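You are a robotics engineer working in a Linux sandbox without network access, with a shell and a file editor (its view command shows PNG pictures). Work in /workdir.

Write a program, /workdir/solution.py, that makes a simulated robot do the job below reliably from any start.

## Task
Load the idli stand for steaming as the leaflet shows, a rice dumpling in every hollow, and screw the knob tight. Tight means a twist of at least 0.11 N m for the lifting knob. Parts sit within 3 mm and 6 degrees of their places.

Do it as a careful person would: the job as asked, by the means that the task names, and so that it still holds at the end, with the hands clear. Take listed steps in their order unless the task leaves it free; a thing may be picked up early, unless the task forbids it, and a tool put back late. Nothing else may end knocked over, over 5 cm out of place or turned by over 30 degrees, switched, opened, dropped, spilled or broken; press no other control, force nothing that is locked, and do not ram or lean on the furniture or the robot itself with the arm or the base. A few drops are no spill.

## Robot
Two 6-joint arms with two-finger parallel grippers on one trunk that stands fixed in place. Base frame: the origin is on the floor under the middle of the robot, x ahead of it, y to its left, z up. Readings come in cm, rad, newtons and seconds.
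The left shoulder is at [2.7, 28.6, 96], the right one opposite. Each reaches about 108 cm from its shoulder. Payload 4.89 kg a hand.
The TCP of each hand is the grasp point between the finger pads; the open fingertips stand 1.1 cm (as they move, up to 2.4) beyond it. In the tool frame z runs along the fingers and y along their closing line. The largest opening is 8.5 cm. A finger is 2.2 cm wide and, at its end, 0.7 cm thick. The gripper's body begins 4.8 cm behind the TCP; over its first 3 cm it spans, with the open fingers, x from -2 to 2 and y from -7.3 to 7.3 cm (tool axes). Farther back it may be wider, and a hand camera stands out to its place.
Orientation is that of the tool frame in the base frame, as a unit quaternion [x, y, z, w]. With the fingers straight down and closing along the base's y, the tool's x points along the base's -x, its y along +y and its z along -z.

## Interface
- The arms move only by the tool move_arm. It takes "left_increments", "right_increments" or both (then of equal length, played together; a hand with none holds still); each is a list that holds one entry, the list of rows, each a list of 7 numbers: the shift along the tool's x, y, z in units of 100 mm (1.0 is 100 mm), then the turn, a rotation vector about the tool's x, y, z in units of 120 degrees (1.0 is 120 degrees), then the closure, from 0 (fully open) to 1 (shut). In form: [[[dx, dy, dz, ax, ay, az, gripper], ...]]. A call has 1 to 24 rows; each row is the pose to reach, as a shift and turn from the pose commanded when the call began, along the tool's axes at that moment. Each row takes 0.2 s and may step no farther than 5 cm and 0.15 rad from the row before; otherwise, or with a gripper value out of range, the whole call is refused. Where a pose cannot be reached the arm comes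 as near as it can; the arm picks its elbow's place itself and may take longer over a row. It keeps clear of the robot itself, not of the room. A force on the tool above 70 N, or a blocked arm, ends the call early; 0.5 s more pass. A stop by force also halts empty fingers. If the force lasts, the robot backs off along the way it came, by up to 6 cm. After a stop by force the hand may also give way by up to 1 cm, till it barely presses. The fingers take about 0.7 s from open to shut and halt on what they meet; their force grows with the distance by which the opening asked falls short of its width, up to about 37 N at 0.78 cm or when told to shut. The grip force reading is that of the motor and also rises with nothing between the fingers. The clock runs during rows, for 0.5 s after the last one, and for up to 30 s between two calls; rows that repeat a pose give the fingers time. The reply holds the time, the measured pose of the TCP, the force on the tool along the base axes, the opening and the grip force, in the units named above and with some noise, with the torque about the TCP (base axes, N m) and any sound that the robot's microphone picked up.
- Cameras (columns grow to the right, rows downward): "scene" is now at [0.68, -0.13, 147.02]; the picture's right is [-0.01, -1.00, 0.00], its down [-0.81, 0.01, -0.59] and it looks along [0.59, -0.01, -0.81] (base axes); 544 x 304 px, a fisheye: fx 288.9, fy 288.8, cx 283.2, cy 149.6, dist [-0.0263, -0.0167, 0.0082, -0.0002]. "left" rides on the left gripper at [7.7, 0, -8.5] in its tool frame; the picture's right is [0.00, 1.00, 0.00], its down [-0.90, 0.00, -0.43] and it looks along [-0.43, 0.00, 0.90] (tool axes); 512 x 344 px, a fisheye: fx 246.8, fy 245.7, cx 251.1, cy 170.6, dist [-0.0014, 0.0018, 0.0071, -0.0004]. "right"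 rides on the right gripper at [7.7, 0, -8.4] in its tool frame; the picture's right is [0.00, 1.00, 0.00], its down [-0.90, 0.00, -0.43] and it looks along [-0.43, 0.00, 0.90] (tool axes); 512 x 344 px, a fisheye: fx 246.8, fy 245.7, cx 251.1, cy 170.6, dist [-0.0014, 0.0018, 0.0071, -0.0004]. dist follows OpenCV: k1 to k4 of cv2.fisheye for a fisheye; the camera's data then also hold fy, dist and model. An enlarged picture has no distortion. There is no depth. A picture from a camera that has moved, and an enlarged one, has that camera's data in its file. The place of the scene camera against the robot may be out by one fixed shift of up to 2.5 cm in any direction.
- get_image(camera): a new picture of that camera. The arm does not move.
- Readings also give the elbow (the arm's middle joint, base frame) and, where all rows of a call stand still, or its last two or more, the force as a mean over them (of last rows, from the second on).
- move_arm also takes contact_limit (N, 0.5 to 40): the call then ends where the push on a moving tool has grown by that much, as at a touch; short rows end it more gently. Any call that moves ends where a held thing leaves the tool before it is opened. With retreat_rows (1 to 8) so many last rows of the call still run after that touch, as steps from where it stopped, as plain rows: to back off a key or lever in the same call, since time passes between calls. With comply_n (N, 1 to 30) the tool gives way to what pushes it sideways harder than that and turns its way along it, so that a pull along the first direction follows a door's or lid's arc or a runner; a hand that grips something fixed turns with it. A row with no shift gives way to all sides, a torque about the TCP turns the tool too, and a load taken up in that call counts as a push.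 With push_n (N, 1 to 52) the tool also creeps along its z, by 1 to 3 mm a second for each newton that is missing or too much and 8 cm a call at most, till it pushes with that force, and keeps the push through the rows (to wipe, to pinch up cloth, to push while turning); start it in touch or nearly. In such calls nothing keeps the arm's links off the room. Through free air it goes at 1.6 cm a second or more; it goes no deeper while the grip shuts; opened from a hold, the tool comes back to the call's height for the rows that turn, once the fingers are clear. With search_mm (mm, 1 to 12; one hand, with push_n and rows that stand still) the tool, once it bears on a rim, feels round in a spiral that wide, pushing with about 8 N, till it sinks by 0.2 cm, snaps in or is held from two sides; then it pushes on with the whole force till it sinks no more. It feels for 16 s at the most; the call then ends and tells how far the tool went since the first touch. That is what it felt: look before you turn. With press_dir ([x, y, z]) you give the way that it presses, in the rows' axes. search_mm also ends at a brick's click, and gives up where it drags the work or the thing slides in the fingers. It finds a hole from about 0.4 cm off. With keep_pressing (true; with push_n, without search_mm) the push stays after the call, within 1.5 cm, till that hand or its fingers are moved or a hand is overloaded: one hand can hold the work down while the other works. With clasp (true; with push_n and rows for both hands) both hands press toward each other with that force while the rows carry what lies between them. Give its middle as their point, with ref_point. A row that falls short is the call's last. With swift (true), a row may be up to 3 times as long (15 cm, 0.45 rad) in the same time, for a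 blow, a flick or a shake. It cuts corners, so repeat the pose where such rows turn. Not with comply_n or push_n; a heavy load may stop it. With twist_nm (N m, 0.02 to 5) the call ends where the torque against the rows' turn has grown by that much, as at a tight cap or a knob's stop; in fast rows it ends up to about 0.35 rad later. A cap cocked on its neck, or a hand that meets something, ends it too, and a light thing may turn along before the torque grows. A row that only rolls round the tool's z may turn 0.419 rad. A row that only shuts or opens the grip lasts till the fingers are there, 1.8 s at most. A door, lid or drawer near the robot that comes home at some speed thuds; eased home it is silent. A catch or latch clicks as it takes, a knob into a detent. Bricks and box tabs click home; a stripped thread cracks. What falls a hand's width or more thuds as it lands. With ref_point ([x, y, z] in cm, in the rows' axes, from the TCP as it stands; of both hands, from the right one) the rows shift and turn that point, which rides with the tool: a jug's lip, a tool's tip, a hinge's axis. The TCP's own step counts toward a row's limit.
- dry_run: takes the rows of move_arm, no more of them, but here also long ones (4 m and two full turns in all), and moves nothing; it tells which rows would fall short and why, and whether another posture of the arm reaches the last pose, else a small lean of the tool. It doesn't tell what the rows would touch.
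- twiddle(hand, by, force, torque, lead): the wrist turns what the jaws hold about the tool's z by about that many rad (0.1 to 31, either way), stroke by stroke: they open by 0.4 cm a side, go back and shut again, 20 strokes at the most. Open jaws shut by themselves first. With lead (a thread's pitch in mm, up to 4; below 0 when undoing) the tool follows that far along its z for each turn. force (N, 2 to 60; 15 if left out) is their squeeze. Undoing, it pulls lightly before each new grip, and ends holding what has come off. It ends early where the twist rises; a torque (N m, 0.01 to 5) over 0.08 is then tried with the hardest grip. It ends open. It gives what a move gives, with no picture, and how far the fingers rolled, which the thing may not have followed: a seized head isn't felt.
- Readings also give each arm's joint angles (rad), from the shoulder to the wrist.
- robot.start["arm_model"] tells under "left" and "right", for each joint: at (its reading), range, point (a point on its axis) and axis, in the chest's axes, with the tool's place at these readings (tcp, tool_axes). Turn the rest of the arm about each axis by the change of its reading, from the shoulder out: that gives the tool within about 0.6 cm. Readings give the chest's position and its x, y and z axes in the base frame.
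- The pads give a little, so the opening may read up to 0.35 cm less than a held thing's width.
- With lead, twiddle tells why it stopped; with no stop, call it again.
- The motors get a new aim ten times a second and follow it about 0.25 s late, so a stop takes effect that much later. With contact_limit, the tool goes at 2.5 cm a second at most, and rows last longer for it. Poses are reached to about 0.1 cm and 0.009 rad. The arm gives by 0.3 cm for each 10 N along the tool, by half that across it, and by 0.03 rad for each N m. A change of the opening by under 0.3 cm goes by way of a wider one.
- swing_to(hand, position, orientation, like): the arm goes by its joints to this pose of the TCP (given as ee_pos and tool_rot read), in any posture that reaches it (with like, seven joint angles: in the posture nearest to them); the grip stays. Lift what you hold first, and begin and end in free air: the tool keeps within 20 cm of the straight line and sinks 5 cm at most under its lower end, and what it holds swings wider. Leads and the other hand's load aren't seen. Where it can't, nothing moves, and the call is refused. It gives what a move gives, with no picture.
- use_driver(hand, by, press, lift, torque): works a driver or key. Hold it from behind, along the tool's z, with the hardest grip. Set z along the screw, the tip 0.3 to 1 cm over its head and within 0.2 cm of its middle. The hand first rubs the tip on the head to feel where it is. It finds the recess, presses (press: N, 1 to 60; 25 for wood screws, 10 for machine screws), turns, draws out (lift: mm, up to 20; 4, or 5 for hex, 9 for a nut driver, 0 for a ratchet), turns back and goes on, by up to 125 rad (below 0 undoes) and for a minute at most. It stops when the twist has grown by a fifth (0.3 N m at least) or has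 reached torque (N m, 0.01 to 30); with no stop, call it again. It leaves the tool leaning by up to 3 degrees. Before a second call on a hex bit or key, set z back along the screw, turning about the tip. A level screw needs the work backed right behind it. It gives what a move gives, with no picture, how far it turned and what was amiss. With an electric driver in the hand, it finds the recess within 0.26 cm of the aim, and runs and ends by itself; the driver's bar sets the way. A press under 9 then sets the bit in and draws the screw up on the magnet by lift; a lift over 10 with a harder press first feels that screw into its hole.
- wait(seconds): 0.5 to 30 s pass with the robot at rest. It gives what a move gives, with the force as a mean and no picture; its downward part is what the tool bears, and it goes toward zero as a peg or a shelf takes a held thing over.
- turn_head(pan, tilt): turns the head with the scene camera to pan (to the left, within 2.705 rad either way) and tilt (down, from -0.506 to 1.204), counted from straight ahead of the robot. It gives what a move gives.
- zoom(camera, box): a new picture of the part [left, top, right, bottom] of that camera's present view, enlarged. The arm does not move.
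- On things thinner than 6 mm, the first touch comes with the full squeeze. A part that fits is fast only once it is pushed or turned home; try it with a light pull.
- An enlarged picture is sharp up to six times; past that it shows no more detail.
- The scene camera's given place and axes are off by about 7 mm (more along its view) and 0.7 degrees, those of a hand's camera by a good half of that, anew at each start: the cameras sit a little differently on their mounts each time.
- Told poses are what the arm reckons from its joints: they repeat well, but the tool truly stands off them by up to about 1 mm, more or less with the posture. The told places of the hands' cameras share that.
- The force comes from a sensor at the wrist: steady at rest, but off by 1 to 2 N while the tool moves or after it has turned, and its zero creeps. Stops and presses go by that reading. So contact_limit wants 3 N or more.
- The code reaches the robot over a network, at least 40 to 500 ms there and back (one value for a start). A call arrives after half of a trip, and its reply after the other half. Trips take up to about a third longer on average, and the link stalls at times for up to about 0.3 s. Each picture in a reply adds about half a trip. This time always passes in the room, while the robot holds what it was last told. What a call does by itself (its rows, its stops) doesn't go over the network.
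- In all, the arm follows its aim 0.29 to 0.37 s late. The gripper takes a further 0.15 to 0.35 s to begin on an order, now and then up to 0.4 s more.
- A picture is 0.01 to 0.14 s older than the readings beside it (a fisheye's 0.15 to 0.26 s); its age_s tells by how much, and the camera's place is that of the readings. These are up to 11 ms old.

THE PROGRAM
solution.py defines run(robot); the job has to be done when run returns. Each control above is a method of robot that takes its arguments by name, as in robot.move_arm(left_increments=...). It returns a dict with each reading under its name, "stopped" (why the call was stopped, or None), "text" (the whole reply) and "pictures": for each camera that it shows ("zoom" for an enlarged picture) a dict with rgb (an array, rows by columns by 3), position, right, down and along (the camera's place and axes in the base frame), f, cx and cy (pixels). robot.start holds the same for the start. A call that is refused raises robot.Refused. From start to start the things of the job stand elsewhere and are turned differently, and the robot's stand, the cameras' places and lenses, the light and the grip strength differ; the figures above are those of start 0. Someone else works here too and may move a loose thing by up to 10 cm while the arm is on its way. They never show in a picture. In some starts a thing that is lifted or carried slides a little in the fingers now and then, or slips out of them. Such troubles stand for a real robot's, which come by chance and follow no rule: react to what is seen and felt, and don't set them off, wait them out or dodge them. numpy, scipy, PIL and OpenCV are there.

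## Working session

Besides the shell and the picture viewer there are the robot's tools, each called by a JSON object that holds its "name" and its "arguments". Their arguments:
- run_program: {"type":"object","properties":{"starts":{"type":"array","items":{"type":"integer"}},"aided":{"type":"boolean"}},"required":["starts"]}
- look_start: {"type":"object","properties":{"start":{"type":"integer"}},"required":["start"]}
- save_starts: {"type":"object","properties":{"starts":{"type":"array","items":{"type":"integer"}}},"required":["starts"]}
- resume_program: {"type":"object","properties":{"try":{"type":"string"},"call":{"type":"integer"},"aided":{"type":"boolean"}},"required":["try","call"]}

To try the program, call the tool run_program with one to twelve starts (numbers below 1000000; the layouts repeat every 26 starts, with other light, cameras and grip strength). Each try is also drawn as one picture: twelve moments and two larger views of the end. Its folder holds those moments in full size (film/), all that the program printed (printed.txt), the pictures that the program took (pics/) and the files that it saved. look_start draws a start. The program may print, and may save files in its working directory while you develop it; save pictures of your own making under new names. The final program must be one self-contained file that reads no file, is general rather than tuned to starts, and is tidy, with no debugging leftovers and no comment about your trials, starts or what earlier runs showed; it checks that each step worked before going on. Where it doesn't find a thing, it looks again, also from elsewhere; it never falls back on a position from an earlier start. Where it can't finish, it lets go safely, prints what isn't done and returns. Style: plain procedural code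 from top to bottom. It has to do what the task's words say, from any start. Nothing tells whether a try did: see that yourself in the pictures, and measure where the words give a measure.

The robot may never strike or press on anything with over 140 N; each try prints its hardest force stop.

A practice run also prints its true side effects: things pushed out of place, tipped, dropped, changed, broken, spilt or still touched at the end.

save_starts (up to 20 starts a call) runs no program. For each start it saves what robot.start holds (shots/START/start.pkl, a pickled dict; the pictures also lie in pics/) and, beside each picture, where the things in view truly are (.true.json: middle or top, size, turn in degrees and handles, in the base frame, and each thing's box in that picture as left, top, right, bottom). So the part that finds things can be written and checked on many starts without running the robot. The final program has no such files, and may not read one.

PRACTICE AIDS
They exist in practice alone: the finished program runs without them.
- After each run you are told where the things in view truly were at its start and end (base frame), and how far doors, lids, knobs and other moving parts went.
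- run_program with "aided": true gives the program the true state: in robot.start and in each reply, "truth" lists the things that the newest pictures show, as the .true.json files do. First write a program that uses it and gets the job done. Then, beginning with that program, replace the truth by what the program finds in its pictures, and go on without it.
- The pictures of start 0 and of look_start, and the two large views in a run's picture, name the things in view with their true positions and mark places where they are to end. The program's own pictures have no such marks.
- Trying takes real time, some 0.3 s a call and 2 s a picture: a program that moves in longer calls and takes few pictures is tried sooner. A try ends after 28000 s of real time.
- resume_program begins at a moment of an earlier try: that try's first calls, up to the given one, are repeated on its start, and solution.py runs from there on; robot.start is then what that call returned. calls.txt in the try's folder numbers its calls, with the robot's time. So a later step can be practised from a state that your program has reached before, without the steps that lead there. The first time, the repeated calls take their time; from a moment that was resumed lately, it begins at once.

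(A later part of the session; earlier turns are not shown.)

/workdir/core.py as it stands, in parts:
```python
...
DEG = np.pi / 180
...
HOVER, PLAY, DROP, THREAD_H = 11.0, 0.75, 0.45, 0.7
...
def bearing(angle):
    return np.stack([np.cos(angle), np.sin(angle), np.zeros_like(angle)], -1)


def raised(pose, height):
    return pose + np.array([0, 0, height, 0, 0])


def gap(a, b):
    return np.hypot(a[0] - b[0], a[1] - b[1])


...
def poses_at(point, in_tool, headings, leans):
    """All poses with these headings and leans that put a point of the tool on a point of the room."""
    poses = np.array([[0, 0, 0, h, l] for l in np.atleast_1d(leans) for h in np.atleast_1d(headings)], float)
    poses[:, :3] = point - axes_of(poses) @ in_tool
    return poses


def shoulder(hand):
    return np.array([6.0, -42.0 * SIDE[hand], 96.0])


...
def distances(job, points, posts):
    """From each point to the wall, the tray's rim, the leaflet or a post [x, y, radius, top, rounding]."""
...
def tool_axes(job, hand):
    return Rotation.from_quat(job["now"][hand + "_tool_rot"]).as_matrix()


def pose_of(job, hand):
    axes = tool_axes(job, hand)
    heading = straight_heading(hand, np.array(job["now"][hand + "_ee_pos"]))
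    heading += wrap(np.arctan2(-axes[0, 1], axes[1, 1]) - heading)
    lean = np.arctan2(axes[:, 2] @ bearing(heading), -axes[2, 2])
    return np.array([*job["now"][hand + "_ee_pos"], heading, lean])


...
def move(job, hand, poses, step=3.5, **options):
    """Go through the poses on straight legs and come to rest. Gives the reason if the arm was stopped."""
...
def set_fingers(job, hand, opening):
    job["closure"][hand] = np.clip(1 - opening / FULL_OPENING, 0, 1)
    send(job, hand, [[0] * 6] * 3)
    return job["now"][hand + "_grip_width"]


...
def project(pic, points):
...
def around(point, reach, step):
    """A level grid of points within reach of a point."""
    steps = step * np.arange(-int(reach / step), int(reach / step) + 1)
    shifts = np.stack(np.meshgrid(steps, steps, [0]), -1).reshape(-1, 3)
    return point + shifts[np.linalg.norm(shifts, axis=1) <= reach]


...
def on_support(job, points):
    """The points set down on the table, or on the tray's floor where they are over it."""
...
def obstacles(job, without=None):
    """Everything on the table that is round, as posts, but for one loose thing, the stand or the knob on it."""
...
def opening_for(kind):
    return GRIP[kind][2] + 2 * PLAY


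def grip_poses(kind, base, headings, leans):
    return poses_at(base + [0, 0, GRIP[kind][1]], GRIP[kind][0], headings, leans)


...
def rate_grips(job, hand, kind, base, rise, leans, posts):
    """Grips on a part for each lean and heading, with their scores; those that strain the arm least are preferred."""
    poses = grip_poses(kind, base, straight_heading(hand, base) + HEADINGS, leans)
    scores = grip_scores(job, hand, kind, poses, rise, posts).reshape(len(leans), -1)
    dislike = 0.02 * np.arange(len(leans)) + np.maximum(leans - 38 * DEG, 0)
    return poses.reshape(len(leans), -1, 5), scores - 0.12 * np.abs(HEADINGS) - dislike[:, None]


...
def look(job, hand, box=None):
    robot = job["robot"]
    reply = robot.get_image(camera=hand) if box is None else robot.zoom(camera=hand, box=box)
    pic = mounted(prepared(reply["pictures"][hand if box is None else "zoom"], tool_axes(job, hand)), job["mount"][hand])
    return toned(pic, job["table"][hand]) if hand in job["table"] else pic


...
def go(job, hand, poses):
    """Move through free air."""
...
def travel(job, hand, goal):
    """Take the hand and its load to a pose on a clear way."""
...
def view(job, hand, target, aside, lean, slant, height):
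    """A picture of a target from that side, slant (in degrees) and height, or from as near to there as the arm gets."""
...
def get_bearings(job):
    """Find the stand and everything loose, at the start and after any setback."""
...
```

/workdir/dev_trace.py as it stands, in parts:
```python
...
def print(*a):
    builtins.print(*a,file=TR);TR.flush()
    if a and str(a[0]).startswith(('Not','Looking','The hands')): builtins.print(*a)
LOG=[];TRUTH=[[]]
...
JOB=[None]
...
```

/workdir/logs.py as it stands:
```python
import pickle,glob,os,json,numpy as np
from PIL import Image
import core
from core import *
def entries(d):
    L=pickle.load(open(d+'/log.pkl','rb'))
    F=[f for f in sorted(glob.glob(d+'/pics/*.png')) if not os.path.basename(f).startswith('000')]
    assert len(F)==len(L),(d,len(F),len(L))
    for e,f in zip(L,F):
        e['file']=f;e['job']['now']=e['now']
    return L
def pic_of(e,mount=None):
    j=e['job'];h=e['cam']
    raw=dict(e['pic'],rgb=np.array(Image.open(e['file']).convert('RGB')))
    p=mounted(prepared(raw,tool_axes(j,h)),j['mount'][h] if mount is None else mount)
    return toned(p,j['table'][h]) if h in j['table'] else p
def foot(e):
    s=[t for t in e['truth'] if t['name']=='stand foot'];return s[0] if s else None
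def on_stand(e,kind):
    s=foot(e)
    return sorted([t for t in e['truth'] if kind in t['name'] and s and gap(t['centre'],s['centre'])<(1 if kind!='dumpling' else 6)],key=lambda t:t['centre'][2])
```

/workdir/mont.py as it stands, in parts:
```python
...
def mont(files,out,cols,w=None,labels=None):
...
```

```bash
cd /workdir && cat build.py t_show.py mont.py; ls runs | tail -30; grep -n "slipped\|left the tool" runs/0{16,17,19,20,21,22,23}_*/trace.txt | cut -c1-170; python3 t_show.py runs/023_start55 237 240
```

```text
import sys,glob
parts=[open(f).read().strip('\n') for f in sorted(glob.glob('src/*.py'))]
parts+=[open(f).read().strip('\n') for f in sys.argv[1:]]
open('solution.py','w').write('\n\n\n'.join(parts)+'\n')
open('core.py','w').write('\n\n\n'.join(parts[:len(parts)-len(sys.argv[1:])])+'\n')
import sys
from logs import *
from mont import mont
d=sys.argv[1];ns=[int(a) for a in sys.argv[2:]]
L={e['n']:e for e in entries(d)}
ims=[]
for n in ns:
    e=L[n];im=cv2.imread(e['file']);cv2.putText(im,'%d %s'%(n,e['tag']),(5,18),0,.6,(0,255,0),1);ims.append(im)
mont(ims,'/tmp/show.png',3,512)
import sys,cv2,numpy as np
def mont(files,out,cols,w=None,labels=None):
    ims=[cv2.imread(f) if isinstance(f,str) else f for f in files]
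    if w: ims=[cv2.resize(i,(w,int(i.shape[0]*w/i.shape[1])),interpolation=cv2.INTER_AREA) for i in ims]
    H=max(i.shape[0] for i in ims);W=max(i.shape[1] for i in ims)
    rows=(len(ims)+cols-1)//cols
    M=np.zeros((rows*H,cols*W,3),np.uint8)
    for k,i in enumerate(ims):
        i=i.copy()
        lab=labels[k] if labels else (files[k].split('/')[-1][:-4] if isinstance(files[k],str) else str(k))
        cv2.putText(i,lab,(3,14),cv2.FONT_HERSHEY_SIMPLEX,0.45,(0,255,255),1)
        M[k//cols*H:k//cols*H+i.shape[0],k%cols*W:k%cols*W+i.shape[1]]=i
    cv2.imwrite(out,M)
if __name__=='__main__':
    mont(sys.argv[4:],sys.argv[1],int(sys.argv[2]),int(sys.argv[3]) or None)
017_start11
017_start4
017_start5
017_start6
017_start7
017_start8
017_start9
018_start5
019_start0
019_start1
019_start4
019_start6
020_start6
021_start6
022_start12
022_start13
022_start14
022_start15
022_start17
022_start18
022_start19
022_start20
023_start21
023_start22
023_start23
023_start24
023_start25
023_start52
023_start54
023_start55
runs/017_start11/trace.txt:11:  70.1 #44 send left -> stopped in row 8 (left hand): the held thing left the tool; the commanded pose is now the measured one
runs/019_start0/trace.txt:68: 255.2 #121 send left -> stopped in row 10 (left hand): the held thing left the tool; the commanded pose is now the measured one
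runs/019_start0/trace.txt:69:Looking again, as the plate slipped out of the fingers.
runs/023_start23/trace.txt:143: 478.6 #216 send left -> stopped in row 12 (left hand): the held thing left the tool; the commanded pose is now the measured one
runs/023_start23/trace.txt:144:Looking again, as the plate slipped out of the fingers.
runs/023_start25/trace.txt:146:Looking again, as the plate slipped out of the fingers.
runs/023_start55/trace.txt:71:Looking again, as the plate slipped out of the fingers.
runs/023_start55/trace.txt:138: 417.3 #210 send right -> stopped in row 10 (right hand): the held thing left the tool; the commanded pose is now the measured one
runs/023_start55/trace.txt:139:Looking again, as the spacer slipped out of the fingers.grep: runs/016_*/trace.txt: No such file or directory
grep: runs/020_*/trace.txt: No such file or directory
grep: runs/021_*/trace.txt: No such file or directory
```

View /tmp/show.png

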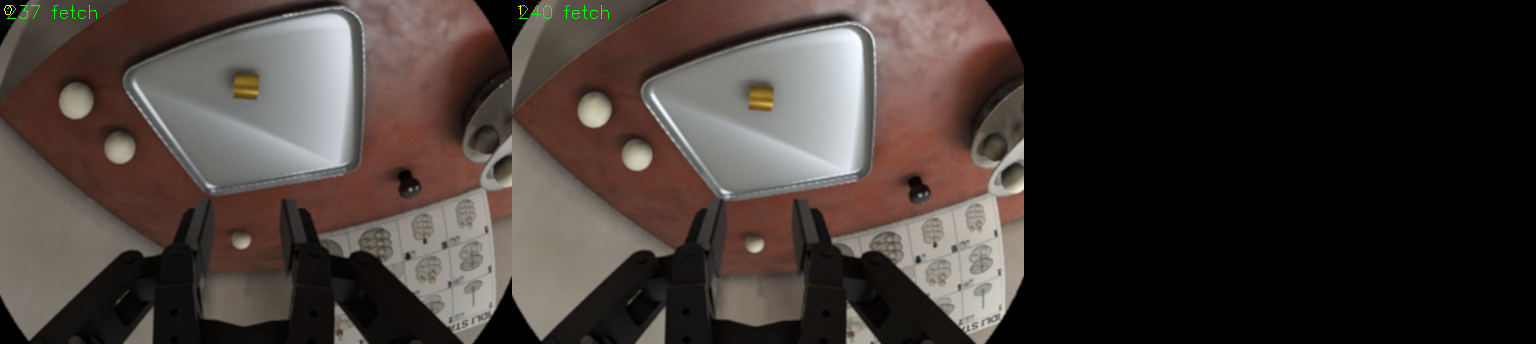

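```bash
cd /workdir && python3 -c "
from logs import *
L={e['n']:e for e in entries('runs/023_start55')}
for n in (237,240):
    e=L[n];print([t for t in e['truth'] if 'spacer' in t['name'] or 'knob' in t['name']]); j=e['job'];print(pose_of(j,'right'))
"; sed -n 125,150p runs/023_start55/trace.txt | cut -c1-200
```

```text
[{'name': 'brass spacer', 'centre': [69.6, -46.9, 75.4], 'size': [2.1, 2.1, 1.9], 'yaw': -24.0, 'tilt': 90, 'foot_top_z': [74.0, 76.7]}, {'name': 'lifting knob', 'centre': [89.4, -29.2, 75.7], 'size': [3.4, 3.4, 3.5], 'yaw': -135.0, 'tilt': 0, 'foot_top_z': [74.0, 77.5]}]
[ 69.45       -46.68        88.31        -0.286616     0.47699417]
[{'name': 'brass spacer', 'centre': [69.6, -46.9, 75.4], 'size': [2.1, 2.1, 1.9], 'yaw': -24.0, 'tilt': 90, 'foot_top_z': [74.0, 76.7]}, {'name': 'lifting knob', 'centre': [89.4, -29.2, 75.7], 'size': [3.4, 3.4, 3.5], 'yaw': -135.0, 'tilt': 0, 'foot_top_z': [74.0, 77.5]}]
[ 68.38       -46.58        88.27        -0.28667636   0.46690977]
      true: [ 78.4 -16.4] | du r4.3 z82.3 y-69 t0 | pl r0.1 z81.7 y-188 t0 | du r4.2 z82.3 y51 t0
 379.1 #191 measure q0.91 [ 96.6  -47.26  74.  ] -> True
 385.7 #194 take_hold right dumpling [96.1 -47.1 76.98 h-12 l22] -> None
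      held dumpling: ahead -0.01 side -0.04 up -0.03 tilt 0 yaw -168 w 3.54
 391.0 #197 check_stand q0.56  -> [ 78.45 -16.42  80.29] (yaw 51.4 tilt 1.5)
 397.4 #199 lower [73.5 -15.8 84.48 h10 l22] 4 -> -0.48
      true: [ 78.4 -16.4] | du r4.3 z82.3 y-69 t0 | du r4.4 z82.3 y172 t0 | pl r0.1 z81.7 y-188 t0 | du r4.2 z82.3 y51 t0
 400.9 #202 check_stand q0.57  -> [ 78.45 -16.38  80.3 ] (yaw 51.6 tilt 0.9)
 400.9 #202 hollow_scores [ 78.45 -16.38  80.3 ] (yaw 51.6 tilt 0.9) 0 -> [2.14 1.8  2.09]
 400.9 #202 choose spacer [ 78.37 -16.38  83.1 ] None -> [78.4 -60.8 76.84 h-25 l27] [78.1 -16.4 85.94 h9 l27] right [ 78.6 -60.9  74. ]
      true: [ 78.4 -16.4] | du r4.3 z82.3 y-69 t0 | du r4.4 z82.3 y172 t0 | pl r0.1 z81.7 y-188 t0 | du r4.2 z82.3 y51 t0
 406.6 #205 measure q0.11 [ 78.33 -60.57  74.  ] -> True
 413.2 #208 take_hold right spacer [78.1 -60.5 76.84 h-25 l27] -> None
 417.3 #210 send right -> stopped in row 10 (right hand): the held thing left the tool; the commanded pose is now the measured one
Looking again, as the spacer slipped out of the fingers.
      true: [ 78.4 -16.4] | du r4.3 z82.3 y-69 t0 | du r4.4 z82.3 y172 t0 | pl r0.1 z81.7 y-188 t0 | du r4.2 z82.3 y51 t0
 423.4 #214 count_if_on_rod q0.11 spacer -> False
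 423.4 #214 find_round plate [ 78.37 -16.38  80.3 ] 11 -> [ 78.39 -16.39  80.3 ] (yaw 52.0 tilt 0.0) 0.55
 423.4 #214 hollow_scores [ 78.37 -16.41  80.3 ] (yaw 51.5 tilt 0.0) 0 -> [1.66 1.56 1.55]
      true: [ 78.4 -16.4] | du r4.3 z82.3 y-69 t0 | du r4.4 z82.3 y172 t0 | pl r0.1 z81.7 y-188 t0 | du r4.2 z82.3 y51 t0
 426.6 #216 count_if_on_rod q0.25 spacer -> False
 426.6 #216 find_round plate [ 78.37 -16.41  80.3 ] 11 -> [ 78.39 -16.36  80.3 ] (yaw 51.9 tilt 0.0) 0.55
 426.6 #216 hollow_scores [ 78.37 -16.37  80.3 ] (yaw 52.1 tilt 0.0) 0 -> [1.37 1.64 1.58]
      true: [ 78.4 -16.4] | du r4.3 z82.3 y-69 t0 | du r4.4 z82.3 y172 t0 | pl r0.1 z81.7 y-188 t0 | du r4.2 z82.3 y51 t0
      true: [ 78.4 -16.4] | du r4.3 z82.3 y-69 t0 | du r4.4 z82.3 y172 t0 | pl r0.1 z81.7 y-188 t0 | du r4.2 z82.3 y51 t0
      true: [ 78.4 -16.4] | du r4.3 z82.3 y-69 t0 | du r4.4 z82.3 y172 t0 | pl r0.1 z81.7 y-188 t0 | du r4.2 z82.3 y51 t0
```

```bash
cd /workdir && cat > dev_drop.py <<'EOF'
def _truth(job,kind,near):
    for hand in ('right',):
        T=job['robot'].get_image.__call__ if False else None
    c=[t for t in LOG[-1]['truth'] if kind in t['name']]
    return min(c,key=lambda t:gap(t['centre'],near)) if c else None
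def zoomed(job,hand,pic,point,half=48):
    u,v=project(pic,point)
    return look(job,hand,[int(u-half),int(v-half),int(u+half),int(v+half)])
def load_stand(job):
    JOB[0]=job
    rng=np.random.default_rng(int(abs(job['now']['left_ee_pos'][0])*100))
    get_bearings(job)
    hand='right'
    for kind in ('knob','spacer'):
      try:
        things=[t for t in job['things'] if t['kind']==kind]
        thing=min(things,key=lambda t:gap(t['base'],shoulder(hand)))
        for rnd in range(3):
            lean=rng.uniform(8,35)*DEG
            poses,scores=rate_grips(job,hand,kind,thing['base'],HOVER,np.array([lean]),obstacles(job,thing))
            if scores.max()<0.3: print('no grip');break
            pick=poses[0,np.argmax(scores)]
            set_fingers(job,hand,opening_for(kind)+(1.5 if rnd else 0))
            travel(job,hand,raised(pick,HOVER))
            look(job,hand)
            t=_truth(job,kind,thing['base'])
            base=on_support(job,np.array(t['centre'],float))
            if t['tilt']<10: pick=grip_poses(kind,base,pick[3],pick[4])[0]
            else: pick=poses_at(base+[0,0,0.45],np.array([0.9,0,2.2]),pick[3],pick[4])[0]
            go(job,hand,[raised(pick,4)]);move(job,hand,[pick],step=1,contact_limit=5)
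            w=set_fingers(job,hand,0.5);print('width',w)
            if w<1.5: break
            job['things']=[o for o in job['things'] if o is not thing]
            h=rng.uniform(4,14)
            move(job,hand,[raised(pick,h)])
            spots=on_support(job,around(base,14,1.5))
            spots=spots[(spots[:,0]>68)&(spots[:,0]<92)&(spots[:,1]>job['wall']+12)]
            room=distances(job,spots+[0,0,3],obstacles(job))
            spot=spots[np.argmax(np.minimum(room,7)+rng.uniform(0,1,len(spots)))]
            goal=raised(pick,h);goal[:2]+=spot[:2]-base[:2]
            d=bearing(rng.uniform(0,6.3))*rng.uniform(0,1.5)
            move(job,hand,[goal-[*(3*d),0,0]])
            ax=tool_axes(job,hand)
            rows=[[*(ax.T@(d*min(k,6))/10),0,0,0,job['closure'][hand] if k<2 else 0.4] for k in range(1,10)]
            job['now']=job['robot'].move_arm(right_increments=[[[float(v) for v in r] for r in rows]]);job['closure'][hand]=0.4
            move(job,hand,[raised(pose_of(job,hand),max(0,14-h))])
            view(job,hand,spot,0,20,25,30)
            t=_truth(job,kind,spot);print('DROP',kind,'h %.0f v %.0f'%(h,np.linalg.norm(d)*5),'from',spot,t)
            if t is None or t['centre'][2]<73: break
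            thing=dict(kind=kind,base=on_support(job,np.array(t['centre'],float)),yaw=0,doubt=0);job['things'].append(thing)
            for side in [(-55,25,38,20),(0,15,22,22),(55,25,38,20)]:
                pic=view(job,hand,thing['base'],*side)
                zoomed(job,hand,pic,thing['base']+[0,0,1.2])
      except (RuntimeError,job['robot'].Refused) as e: print('ERR',e)
    job['held']=None
    return None
EOF
python3 build.py dev_trace.py dev_drop.py && python3 -c "import solution"
```

```text
(no output)
```

{"name": "run_program", "arguments": {"starts": [0,1,2,3,4,5], "aided": true}}

```text
start 0: the program ran to its end; ended at 280 s after 162 calls; force stops 0; side effects: none; picture: runs/024_start0/film.png
truly, at the start (base frame, cm): stand foot middle [78.2, -12.8, 81.5], turned 0.0 degrees; idli plate middle [76.3, 6.4, 75.4], turned -96.0 degrees; rice dumpling middle [68.5, -7.2, 75.7], turned -178.0 degrees; rice dumpling middle [87.9, -57.2, 75.7], turned -89.0 degrees; rice dumpling middle [91.3, -43.6, 75.7], turned -179.0 degrees; brass spacer middle [90.1, -15.9, 74.9], turned -62.0 degrees; idli plate middle [76.8, 31.4, 75.4], turned 23.0 degrees; rice dumpling middle [96.3, -23.0, 75.7], turned 149.0 degrees; rice dumpling middle [82.4, -46.0, 76.1], turned 20.0 degrees; rice dumpling middle [66.4, -49.2, 75.7], turned 100.0 degrees; brass spacer middle [82.8, -26.2, 74.9], turned 144.0 degrees; idli plate middle [95.5, 1.0, 75.4], turned -87.0 degrees; rice dumpling middle [71.6, -41.6, 76.1], turned -178.0 degrees; rice dumpling middle [104.9, -47.5, 75.7], turned 132.0 degrees; rice dumpling middle [77.5, -57.3, 75.7], turned -102.0 degrees; lifting knob middle [101.5, -32.6, 75.7], turned -138.0 degrees
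truly, at the end (base frame, cm): stand foot middle [73.0, -17.4, 81.5], turned -19.0 degrees; idli plate middle [76.3, 6.4, 75.4], turned -96.0 degrees; rice dumpling middle [68.5, -7.2, 75.7], turned -178.0 degrees; rice dumpling middle [87.9, -57.2, 75.7], turned -89.0 degrees; rice dumpling middle [91.3, -43.6, 75.7], turned -179.0 degrees; brass spacer middle [90.1, -15.9, 74.9], turned -62.0 degrees; idli plate middle [76.8, 31.4, 75.4], turned 23.0 degrees; rice dumpling middle [96.3, -23.0, 75.7], turned 149.0 degrees; rice dumpling middle [82.4, -46.0, 76.1], turned 20.0 degrees; rice dumpling middle [66.4, -49.2, 75.7], turned 100.0 degrees; brass spacer middle [83.7, -7.7, 74.9], turned 169.0 degrees; idli plate middle [95.5, 1.0, 75.4], turned -87.0 degrees; rice dumpling middle [71.6, -41.6, 76.1], turned -178.0 degrees; rice dumpling middle [104.9, -47.5, 75.7], turned 132.0 degrees; rice dumpling middle [77.5, -57.3, 75.7], turned -102.0 degrees; lifting knob middle [83.7, -37.4, 76.1], turned -143.0 degrees

start 1: the program ran to its end; ended at 275 s after 160 calls; force stops 0; side effects: none; picture: runs/024_start1/film.png
truly, at the start (base frame, cm): stand foot middle [90.1, -11.4, 81.5], turned -90.0 degrees; idli plate middle [70.1, -0.1, 75.4], turned -91.0 degrees; rice dumpling middle [63.4, -31.2, 75.7], turned 147.0 degrees; rice dumpling middle [95.8, -53.6, 75.7], turned 122.0 degrees; rice dumpling middle [73.2, -22.1, 75.7], turned 103.0 degrees; brass spacer middle [106.5, -47.0, 74.9], turned 129.0 degrees; idli plate middle [70.9, 18.3, 75.4], turned 88.0 degrees; rice dumpling middle [88.7, -44.7, 75.7], turned -94.0 degrees; rice dumpling middle [73.2, -29.4, 75.7], turned -102.0 degrees; rice dumpling middle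 [89.4, -30.0, 75.7], turned -151.0 degrees; brass spacer middle [61.5, -59.4, 74.9], turned 158.0 degrees; idli plate middle [88.8, 13.6, 75.4], turned -87.0 degrees; rice dumpling middle [82.4, -62.6, 75.7], turned 72.0 degrees; rice dumpling middle [86.6, -22.4, 75.7], turned 42.0 degrees; rice dumpling middle [94.3, -23.9, 75.7], turned -103.0 degrees; lifting knob middle [75.7, -63.2, 75.7], turned 41.0 degrees
truly, at the end (base frame, cm): stand foot middle [90.1, -11.4, 81.5], turned -90.0 degrees; idli plate middle [70.1, -0.1, 75.4], turned -91.0 degrees; rice dumpling middle [63.4, -31.2, 75.7], turned 147.0 degrees; rice dumpling middle [95.8, -53.6, 75.7], turned 122.0 degrees; rice dumpling middle [73.2, -22.1, 75.7], turned 103.0 degrees; brass spacer middle [106.5, -47.0, 74.9], turned 129.0 degrees; idli plate middle [70.9, 18.3, 75.4], turned 88.0 degrees; rice dumpling middle [88.7, -44.7, 75.7], turned -93.0 degrees; rice dumpling middle [73.2, -29.4, 75.7], turned -102.0 degrees; rice dumpling middle [89.4, -30.0, 75.7], turned -151.0 degrees; brass spacer middle [75.6, -46.1, 75.4], turned -123.0 degrees; idli plate middle [88.8, 13.6, 75.4], turned -87.0 degrees; rice dumpling middle [82.4, -62.6, 75.7], turned 72.0 degrees; rice dumpling middle [86.6, -22.4, 75.7], turned 42.0 degrees; rice dumpling middle [94.3, -23.9, 75.7], turned -103.0 degrees; lifting knob middle [71.7, -64.8, 75.7], turned 48.0 degrees

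start 2: the program ran to its end; ended at 273 s after 160 calls; force stops 0; side effects: none; picture: runs/024_start2/film.png
truly, at the start (base frame, cm): stand foot middle [77.1, -8.1, 81.5], turned -32.0 degrees; idli plate middle [70.1, 11.8, 75.4], turned -92.0 degrees; rice dumpling middle [86.3, 5.9, 75.7], turned 123.0 degrees; rice dumpling middle [88.6, -21.2, 75.7], turned 98.0 degrees; rice dumpling middle [61.9, -42.6, 75.7], turned 173.0 degrees; brass spacer middle [90.6, -11.7, 74.9], turned 59.0 degrees; idli plate middle [69.8, 37.5, 75.4], turned 31.0 degrees; rice dumpling middle [74.2, -20.6, 75.7], turned -41.0 degrees; rice dumpling middle [81.5, -51.4, 75.7], turned -5.0 degrees; rice dumpling middle [65.3, -53.8, 75.7], turned -75.0 degrees; brass spacer middle [63.7, -8.8, 74.9], turned 88.0 degrees; idli plate middle [104.6, 23.1, 75.4], turned -145.0 degrees; rice dumpling middle [103.9, -39.6, 75.7], turned -119.0 degrees; rice dumpling middle [91.8, -52.0, 75.7], turned -40.0 degrees; rice dumpling middle [62.9, -26.0, 75.7], turned 125.0 degrees; lifting knob middle [93.2, -32.2, 75.7], turned -117.0 degrees
truly, at the end (base frame, cm): stand foot middle [77.2, -8.0, 81.5], turned -34.0 degrees; idli plate middle [70.1, 12.1, 75.4], turned -91.0 degrees; rice dumpling middle [86.3, 5.9, 75.7], turned 123.0 degrees; rice dumpling middle [88.6, -21.2, 75.7], turned 98.0 degrees; rice dumpling middle [61.9, -42.6, 75.7], turned 173.0 degrees; brass spacer middle [90.6, -11.7, 74.9], turned 59.0 degrees; idli plate middle [69.8, 37.5, 75.4], turned 31.0 degrees; rice dumpling middle [74.2, -20.6, 75.7], turned -41.0 degrees; rice dumpling middle [81.5, -51.4, 75.7], turned -5.0 degrees; rice dumpling middle [65.3, -53.8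, 75.7], turned -75.0 degrees; brass spacer middle [91.4, -1.8, 75.0], turned 75.0 degrees; idli plate middle [104.6, 23.1, 75.4], turned -145.0 degrees; rice dumpling middle [103.9, -39.6, 75.7], turned -119.0 degrees; rice dumpling middle [91.8, -52.0, 75.7], turned -40.0 degrees; rice dumpling middle [62.9, -26.0, 75.7], turned 125.0 degrees; lifting knob middle [100.6, -46.2, 75.7], turned -151.0 degrees

start 3: the program ran to its end; ended at 174 s after 103 calls; force stops 0; side effects: none; picture: runs/024_start3/film.png
truly, at the start (base frame, cm): stand foot middle [78.3, -16.4, 81.5], turned -88.0 degrees; idli plate middle [70.8, 1.6, 75.4], turned -86.0 degrees; rice dumpling middle [66.2, -21.3, 75.7], turned -92.0 degrees; rice dumpling middle [72.0, -62.2, 75.7], turned 75.0 degrees; rice dumpling middle [81.5, -43.5, 76.1], turned -103.0 degrees; brass spacer middle [78.3, -60.7, 74.9], turned 31.0 degrees; idli plate middle [79.6, 23.8, 75.4], turned 50.0 degrees; rice dumpling middle [96.5, -47.4, 75.7], turned 179.0 degrees; rice dumpling middle [64.8, -62.5, 75.7], turned -29.0 degrees; rice dumpling middle [99.8, -57.4, 75.7], turned 27.0 degrees; brass spacer middle [87.9, -56.7, 74.9], turned 17.0 degrees; idli plate middle [89.3, 2.6, 75.4], turned -88.0 degrees; rice dumpling middle [94.9, -19.6, 75.7], turned -174.0 degrees; rice dumpling middle [75.9, -33.0, 75.7], turned -128.0 degrees; rice dumpling middle [64.4, -27.5, 75.7], turned 105.0 degrees; lifting knob middle [89.4, -29.2, 75.7], turned -135.0 degrees
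truly, at the end (base frame, cm): stand foot middle [78.3, -16.4, 81.5], turned -88.0 degrees; idli plate middle [70.8, 1.6, 75.4], turned -86.0 degrees; rice dumpling middle [66.2, -21.3, 75.7], turned -92.0 degrees; rice dumpling middle [72.0, -62.2, 75.7], turned 75.0 degrees; rice dumpling middle [81.5, -43.5, 76.1], turned -103.0 degrees; brass spacer middle [73.7, -66.2, 74.9], turned 27.0 degrees; idli plate middle [79.6, 23.8, 75.4], turned 50.0 degrees; rice dumpling middle [96.5, -47.4, 75.7], turned 179.0 degrees; rice dumpling middle [64.8, -62.5, 75.7], turned -29.0 degrees; rice dumpling middle [99.8, -57.4, 75.7], turned 27.0 degrees; brass spacer middle [87.9, -56.7, 74.9], turned 17.0 degrees; idli plate middle [89.3, 2.6, 75.4], turned -88.0 degrees; rice dumpling middle [94.9, -19.6, 75.7], turned -174.0 degrees; rice dumpling middle [75.9, -33.0, 75.7], turned -128.0 degrees; rice dumpling middle [64.4, -27.5, 75.7], turned 105.0 degrees; lifting knob middle [97.5, -38.1, 75.7], turned -167.0 degrees

start 4: the program ran to its end; ended at 194 s after 120 calls; force stops 0; side effects: none; picture: runs/024_start4/film.png
truly, at the start (base frame, cm): stand foot middle [80.9, -6.5, 81.5], turned -88.0 degrees; idli plate middle [71.8, 9.7, 75.4], turned -90.0 degrees; rice dumpling middle [69.8, -3.1, 75.7], turned 122.0 degrees; rice dumpling middle [69.9, -10.7, 75.7], turned 3.0 degrees; rice dumpling middle [69.0, -19.7, 75.7], turned -102.0 degrees; brass spacer middle [82.3, -16.5, 74.9], turned -77.0 degrees; idli plate middle [68.3, 33.6, 75.4], turned 123.0 degrees; rice dumpling middle [62.5, -9.8, 75.7], turned -67.0 degrees; rice dumpling middle [64.1, -34.9, 75.7], turned -67.0 degrees; rice dumpling middle [64.3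, -50.3, 75.7], turned 81.0 degrees; brass spacer middle [97.0, -37.1, 74.9], turned -171.0 degrees; idli plate middle [89.6, 25.2, 75.4], turned 87.0 degrees; rice dumpling middle [95.9, 0.6, 75.7], turned 160.0 degrees; rice dumpling middle [77.6, -52.6, 75.7], turned -63.0 degrees; rice dumpling middle [91.9, -40.6, 75.7], turned 30.0 degrees; lifting knob middle [91.3, -14.4, 75.7], turned -104.0 degrees
truly, at the end (base frame, cm): stand foot middle [86.7, -7.9, 81.5], turned -87.0 degrees; idli plate middle [71.8, 9.7, 75.4], turned -90.0 degrees; rice dumpling middle [69.8, -3.1, 75.7], turned 122.0 degrees; rice dumpling middle [69.9, -10.7, 75.7], turned 3.0 degrees; rice dumpling middle [69.0, -19.7, 75.7], turned -102.0 degrees; brass spacer middle [71.7, -23.2, 75.0], turned -101.0 degrees; idli plate middle [68.3, 33.6, 75.4], turned 123.0 degrees; rice dumpling middle [62.5, -9.8, 75.7], turned -67.0 degrees; rice dumpling middle [64.1, -34.9, 75.7], turned -68.0 degrees; rice dumpling middle [64.3, -50.3, 75.7], turned 81.0 degrees; brass spacer middle [97.0, -37.1, 74.9], turned -171.0 degrees; idli plate middle [89.6, 25.2, 75.4], turned 87.0 degrees; rice dumpling middle [95.9, 0.6, 75.7], turned 160.0 degrees; rice dumpling middle [77.6, -52.6, 75.7], turned -63.0 degrees; rice dumpling middle [91.9, -40.6, 75.7], turned 30.0 degrees; lifting knob middle [100.4, 8.3, 75.5], turned -26.0 degrees

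start 5: the program ran to its end; ended at 292 s after 160 calls; force stops 0; side effects: none; picture: runs/024_start5/film.png
truly, at the start (base frame, cm): stand foot middle [86.1, -14.6, 81.5], turned -90.0 degrees; idli plate middle [77.0, 1.0, 75.4], turned -90.0 degrees; rice dumpling middle [69.7, -61.7, 75.7], turned -90.0 degrees; rice dumpling middle [79.4, -28.3, 75.7], turned -119.0 degrees; brass spacer middle [91.1, -25.6, 74.9], turned -33.0 degrees; idli plate middle [72.5, 24.7, 75.4], turned 120.0 degrees; rice dumpling middle [95.9, -32.6, 75.7], turned 48.0 degrees; rice dumpling middle [69.1, -17.6, 75.7], turned -116.0 degrees; rice dumpling middle [94.3, -47.3, 75.7], turned -112.0 degrees; brass spacer middle [95.2, -21.8, 74.9], turned -1.0 degrees; idli plate middle [98.8, 7.7, 75.4], turned -99.0 degrees; rice dumpling middle [73.0, -24.0, 75.7], turned 162.0 degrees; rice dumpling middle [76.0, -14.0, 75.7], turned 136.0 degrees; rice dumpling middle [87.4, -31.7, 75.7], turned 10.0 degrees; steel tray middle [79.5, -47.0, 74.7], turned -90.0 degrees
truly, at the end (base frame, cm): stand foot middle [86.1, -14.6, 81.5], turned -90.0 degrees; idli plate middle [77.0, 1.0, 75.4], turned -90.0 degrees; rice dumpling middle [69.7, -61.7, 75.7], turned -90.0 degrees; rice dumpling middle [79.4, -28.3, 75.7], turned -119.0 degrees; rice dumpling middle [102.2, -39.7, 75.7], turned 79.0 degrees; brass spacer middle [80.3, -25.0, 75.0], turned 8.0 degrees; idli plate middle [72.5, 24.7, 75.4], turned 120.0 degrees; rice dumpling middle [95.9, -32.6, 75.7], turned 48.0 degrees; rice dumpling middle [69.1, -17.6, 75.7], turned -116.0 degrees; rice dumpling middle [94.3, -47.3, 75.7], turned -112.0 degrees; brass spacer middle [95.2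, -21.8, 74.9], turned -1.0 degrees; idli plate middle [98.8, 7.7, 75.4], turned -99.0 degrees; rice dumpling middle [73.0, -24.0, 75.7], turned 162.0 degrees; rice dumpling middle [76.0, -14.0, 75.7], turned 136.0 degrees; rice dumpling middle [87.4, -31.7, 75.7], turned 10.0 degrees; lifting knob middle [91.6, -61.9, 75.7], turned -32.0 degrees
```

```bash
cd /workdir; grep -h "DROP\|ERR\|no grip\|width\|Error" runs/024_*/trace.txt | sed "s/'size'.*\], 'yaw'/yaw/; s/'name': //" | cut -c1-170; python3 -c "
from logs import *
from mont import mont
for kind in ('knob','spacer'):
    ims=[];lab=[]
    for s in range(6):
        for e in entries('runs/024_start%d'%s):
            if e['tag']=='zoomed' and e['job']['things'][-1]['kind']==kind:
                b=e['job']['things'][-1]['base']
                t=min([t for t in e['truth'] if kind in t['name']],key=lambda t:gap(t['centre'],b))
                ims.append(cv2.imread(e['file']));lab.append('s%d t%d y%d'%(s,t['tilt'],t['yaw']))
    print(ims[0].shape,len(ims));mont(ims,'/tmp/%s.png'%kind,9,200,lab)
"
```

```text
width 3.39
DROP knob h 4 v 6 from [ 89.5 -26.6  74. ] {'lifting knob', 'centre': [90.9, -27.4, 75.7], yaw: -139.0, 'tilt': 0, 'foot_top_z': [74.0, 77.5]}
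width 3.36
DROP knob h 5 v 2 from [ 81.9 -37.9  74.4] {'lifting knob', 'centre': [81.5, -37.6, 76.1], yaw: -142.0, 'tilt': 0, 'foot_top_z': [74.4, 77.9]}
width 3.39
DROP knob h 8 v 5 from [ 83.  -37.6  74.4] {'lifting knob', 'centre': [83.7, -37.4, 76.1], yaw: -143.0, 'tilt': 0, 'foot_top_z': [74.4, 77.9]}
width 2.07
DROP spacer h 12 v 5 from [ 87.3 -23.2  74. ] {'brass spacer', 'centre': [87.4, -22.8, 74.9], yaw: 162.0, 'tilt': 0, 'foot_top_z': [74.0, 75.9]}
width 1.92
DROP spacer h 11 v 2 from [ 84.4 -22.8  74. ] {'brass spacer', 'centre': [84.5, -22.4, 74.9], yaw: 161.0, 'tilt': 0, 'foot_top_z': [74.0, 75.9]}
width 1.92
DROP spacer h 12 v 6 from [83.  -8.9 74. ] {'brass spacer', 'centre': [83.7, -7.7, 74.9], yaw: 169.0, 'tilt': 0, 'foot_top_z': [74.0, 75.9]}
width 3.38
DROP knob h 10 v 7 from [ 69.7 -66.2  74. ] {'lifting knob', 'centre': [70.4, -66.7, 75.7], yaw: 41.0, 'tilt': 0, 'foot_top_z': [74.0, 77.5]}
width 3.35
DROP knob h 4 v 5 from [ 74.9 -66.7  74. ] {'lifting knob', 'centre': [75.5, -67.0, 75.7], yaw: 48.0, 'tilt': 0, 'foot_top_z': [74.0, 77.5]}
width 3.31
DROP knob h 8 v 4 from [ 72.5 -64.   74. ] {'lifting knob', 'centre': [71.7, -64.8, 75.7], yaw: 48.0, 'tilt': 0, 'foot_top_z': [74.0, 77.5]}
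width 2.09
DROP spacer h 7 v 5 from [ 72.  -50.4  74.4] {'brass spacer', 'centre': [72.3, -51.3, 75.3], yaw: 175.0, 'tilt': 0, 'foot_top_z': [74.4, 76.3]}
width 1.94
DROP spacer h 12 v 7 from [ 75.3 -43.8  74.4] {'brass spacer', 'centre': [75.6, -46.5, 75.4], yaw: -138.0, 'tilt': 90, 'foot_top_z': [74.0, 76.7]}
width 2.63
DROP spacer h 5 v 2 from [ 75.6 -46.5  74.4] {'brass spacer', 'centre': [75.6, -46.1, 75.4], yaw: -123.0, 'tilt': 90, 'foot_top_z': [74.0, 76.7]}
width 3.41
DROP knob h 12 v 4 from [ 91.7 -30.7  74. ] {'lifting knob', 'centre': [91.0, -31.0, 75.7], yaw: -118.0, 'tilt': 0, 'foot_top_z': [74.0, 77.5]}
width 3.35
DROP knob h 7 v 6 from [ 91. -43.  74.] {'lifting knob', 'centre': [92.3, -43.3, 75.7], yaw: -121.0, 'tilt': 0, 'foot_top_z': [74.0, 77.5]}
width 3.41
DROP knob h 7 v 7 from [ 90.8 -32.8  74. ] {'lifting knob', 'centre': [100.6, -46.2, 75.7], yaw: -151.0, 'tilt': 90, 'foot_top_z': [73.7, 77.7]}
width 1.95
DROP spacer h 9 v 4 from [68.2 -1.3 74. ] {'brass spacer', 'centre': [79.2, 3.1, 74.9], yaw: 128.0, 'tilt': 0, 'foot_top_z': [74.0, 75.9]}
width 2.01
DROP spacer h 7 v 1 from [89.7 -2.9 74. ] {'brass spacer', 'centre': [97.6, -3.8, 75.0], yaw: 83.0, 'tilt': 90, 'foot_top_z': [73.6, 76.3]}
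width 2.67
DROP spacer h 10 v 7 from [91.6 -0.8 74. ] {'brass spacer', 'centre': [91.4, -1.8, 75.0], yaw: 75.0, 'tilt': 90, 'foot_top_z': [73.6, 76.3]}
width 3.4
DROP knob h 7 v 5 from [ 87.9 -30.7  74. ] {'lifting knob', 'centre': [87.2, -29.9, 75.7], yaw: -134.0, 'tilt': 0, 'foot_top_z': [74.0, 77.5]}
width 3.4
DROP knob h 14 v 2 from [ 88.7 -29.9  74. ] {'lifting knob', 'centre': [88.5, -43.3, 75.5], yaw: 71.0, 'tilt': 73, 'foot_top_z': [72.8, 78.3]}
width 3.47
DROP knob h 5 v 5 from [ 91.5 -35.8  74. ] {'lifting knob', 'centre': [97.5, -38.1, 75.7], yaw: -167.0, 'tilt': 90, 'foot_top_z': [73.3, 78.0]}
width 0.53
width 3.31
DROP knob h 11 v 3 from [ 91.3 -18.9  74. ] {'lifting knob', 'centre': [100.4, 8.3, 75.5], yaw: -26.0, 'tilt': 73, 'foot_top_z': [73.1, 78.0]}
no grip
width 1.97
DROP spacer h 11 v 0 from [ 77.8 -16.5  74. ] {'brass spacer', 'centre': [82.9, -14.6, 75.0], yaw: -147.0, 'tilt': 90, 'foot_top_z': [73.6, 76.3]}
width 1.92
DROP spacer h 14 v 2 from [ 78.4 -17.6  74. ] {'brass spacer', 'centre': [78.9, -17.0, 75.0], yaw: -125.0, 'tilt': 90, 'foot_top_z': [73.6, 76.3]}
width 2.71
DROP spacer h 9 v 5 from [ 77.4 -18.5  74. ] {'brass spacer', 'centre': [71.7, -23.2, 75.0], yaw: -101.0, 'tilt': 90, 'foot_top_z': [73.6, 76.3]}
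width 3.4
DROP knob h 4 v 1 from [ 90.8 -50.3  74. ] {'lifting knob', 'centre': [90.9, -50.1, 75.7], yaw: -124.0, 'tilt': 0, 'foot_top_z': [74.0, 77.5]}
width 3.37
DROP knob h 13 v 1 from [ 90.9 -63.6  74. ] {'lifting knob', 'centre': [96.7, -62.1, 75.7], yaw: -29.0, 'tilt': 180, 'foot_top_z': [74.0, 77.5]}
width 3.37
DROP knob h 7 v 5 from [ 89.2 -63.6  74. ] {'lifting knob', 'centre': [91.6, -61.9, 75.7], yaw: -32.0, 'tilt': 180, 'foot_top_z': [74.0, 77.5]}
width 2.04
DROP spacer h 5 v 1 from [ 91.1 -25.6  74. ] {'brass spacer', 'centre': [92.1, -28.0, 74.9], yaw: -20.0, 'tilt': 0, 'foot_top_z': [74.0, 75.9]}
width 1.97
DROP spacer h 9 v 2 from [ 86.1 -25.   74. ] {'brass spacer', 'centre': [85.6, -23.7, 75.0], yaw: -8.0, 'tilt': 90, 'foot_top_z': [73.6, 76.3]}
width 1.87
DROP spacer h 10 v 1 from [ 90.1 -23.7  74. ] {'brass spacer', 'centre': [95.2, -21.8, 74.9], yaw: -1.0, 'tilt': 0, 'foot_top_z': [74.0, 75.9]}
(512, 512, 3) 48
(512, 512, 3) 45
```

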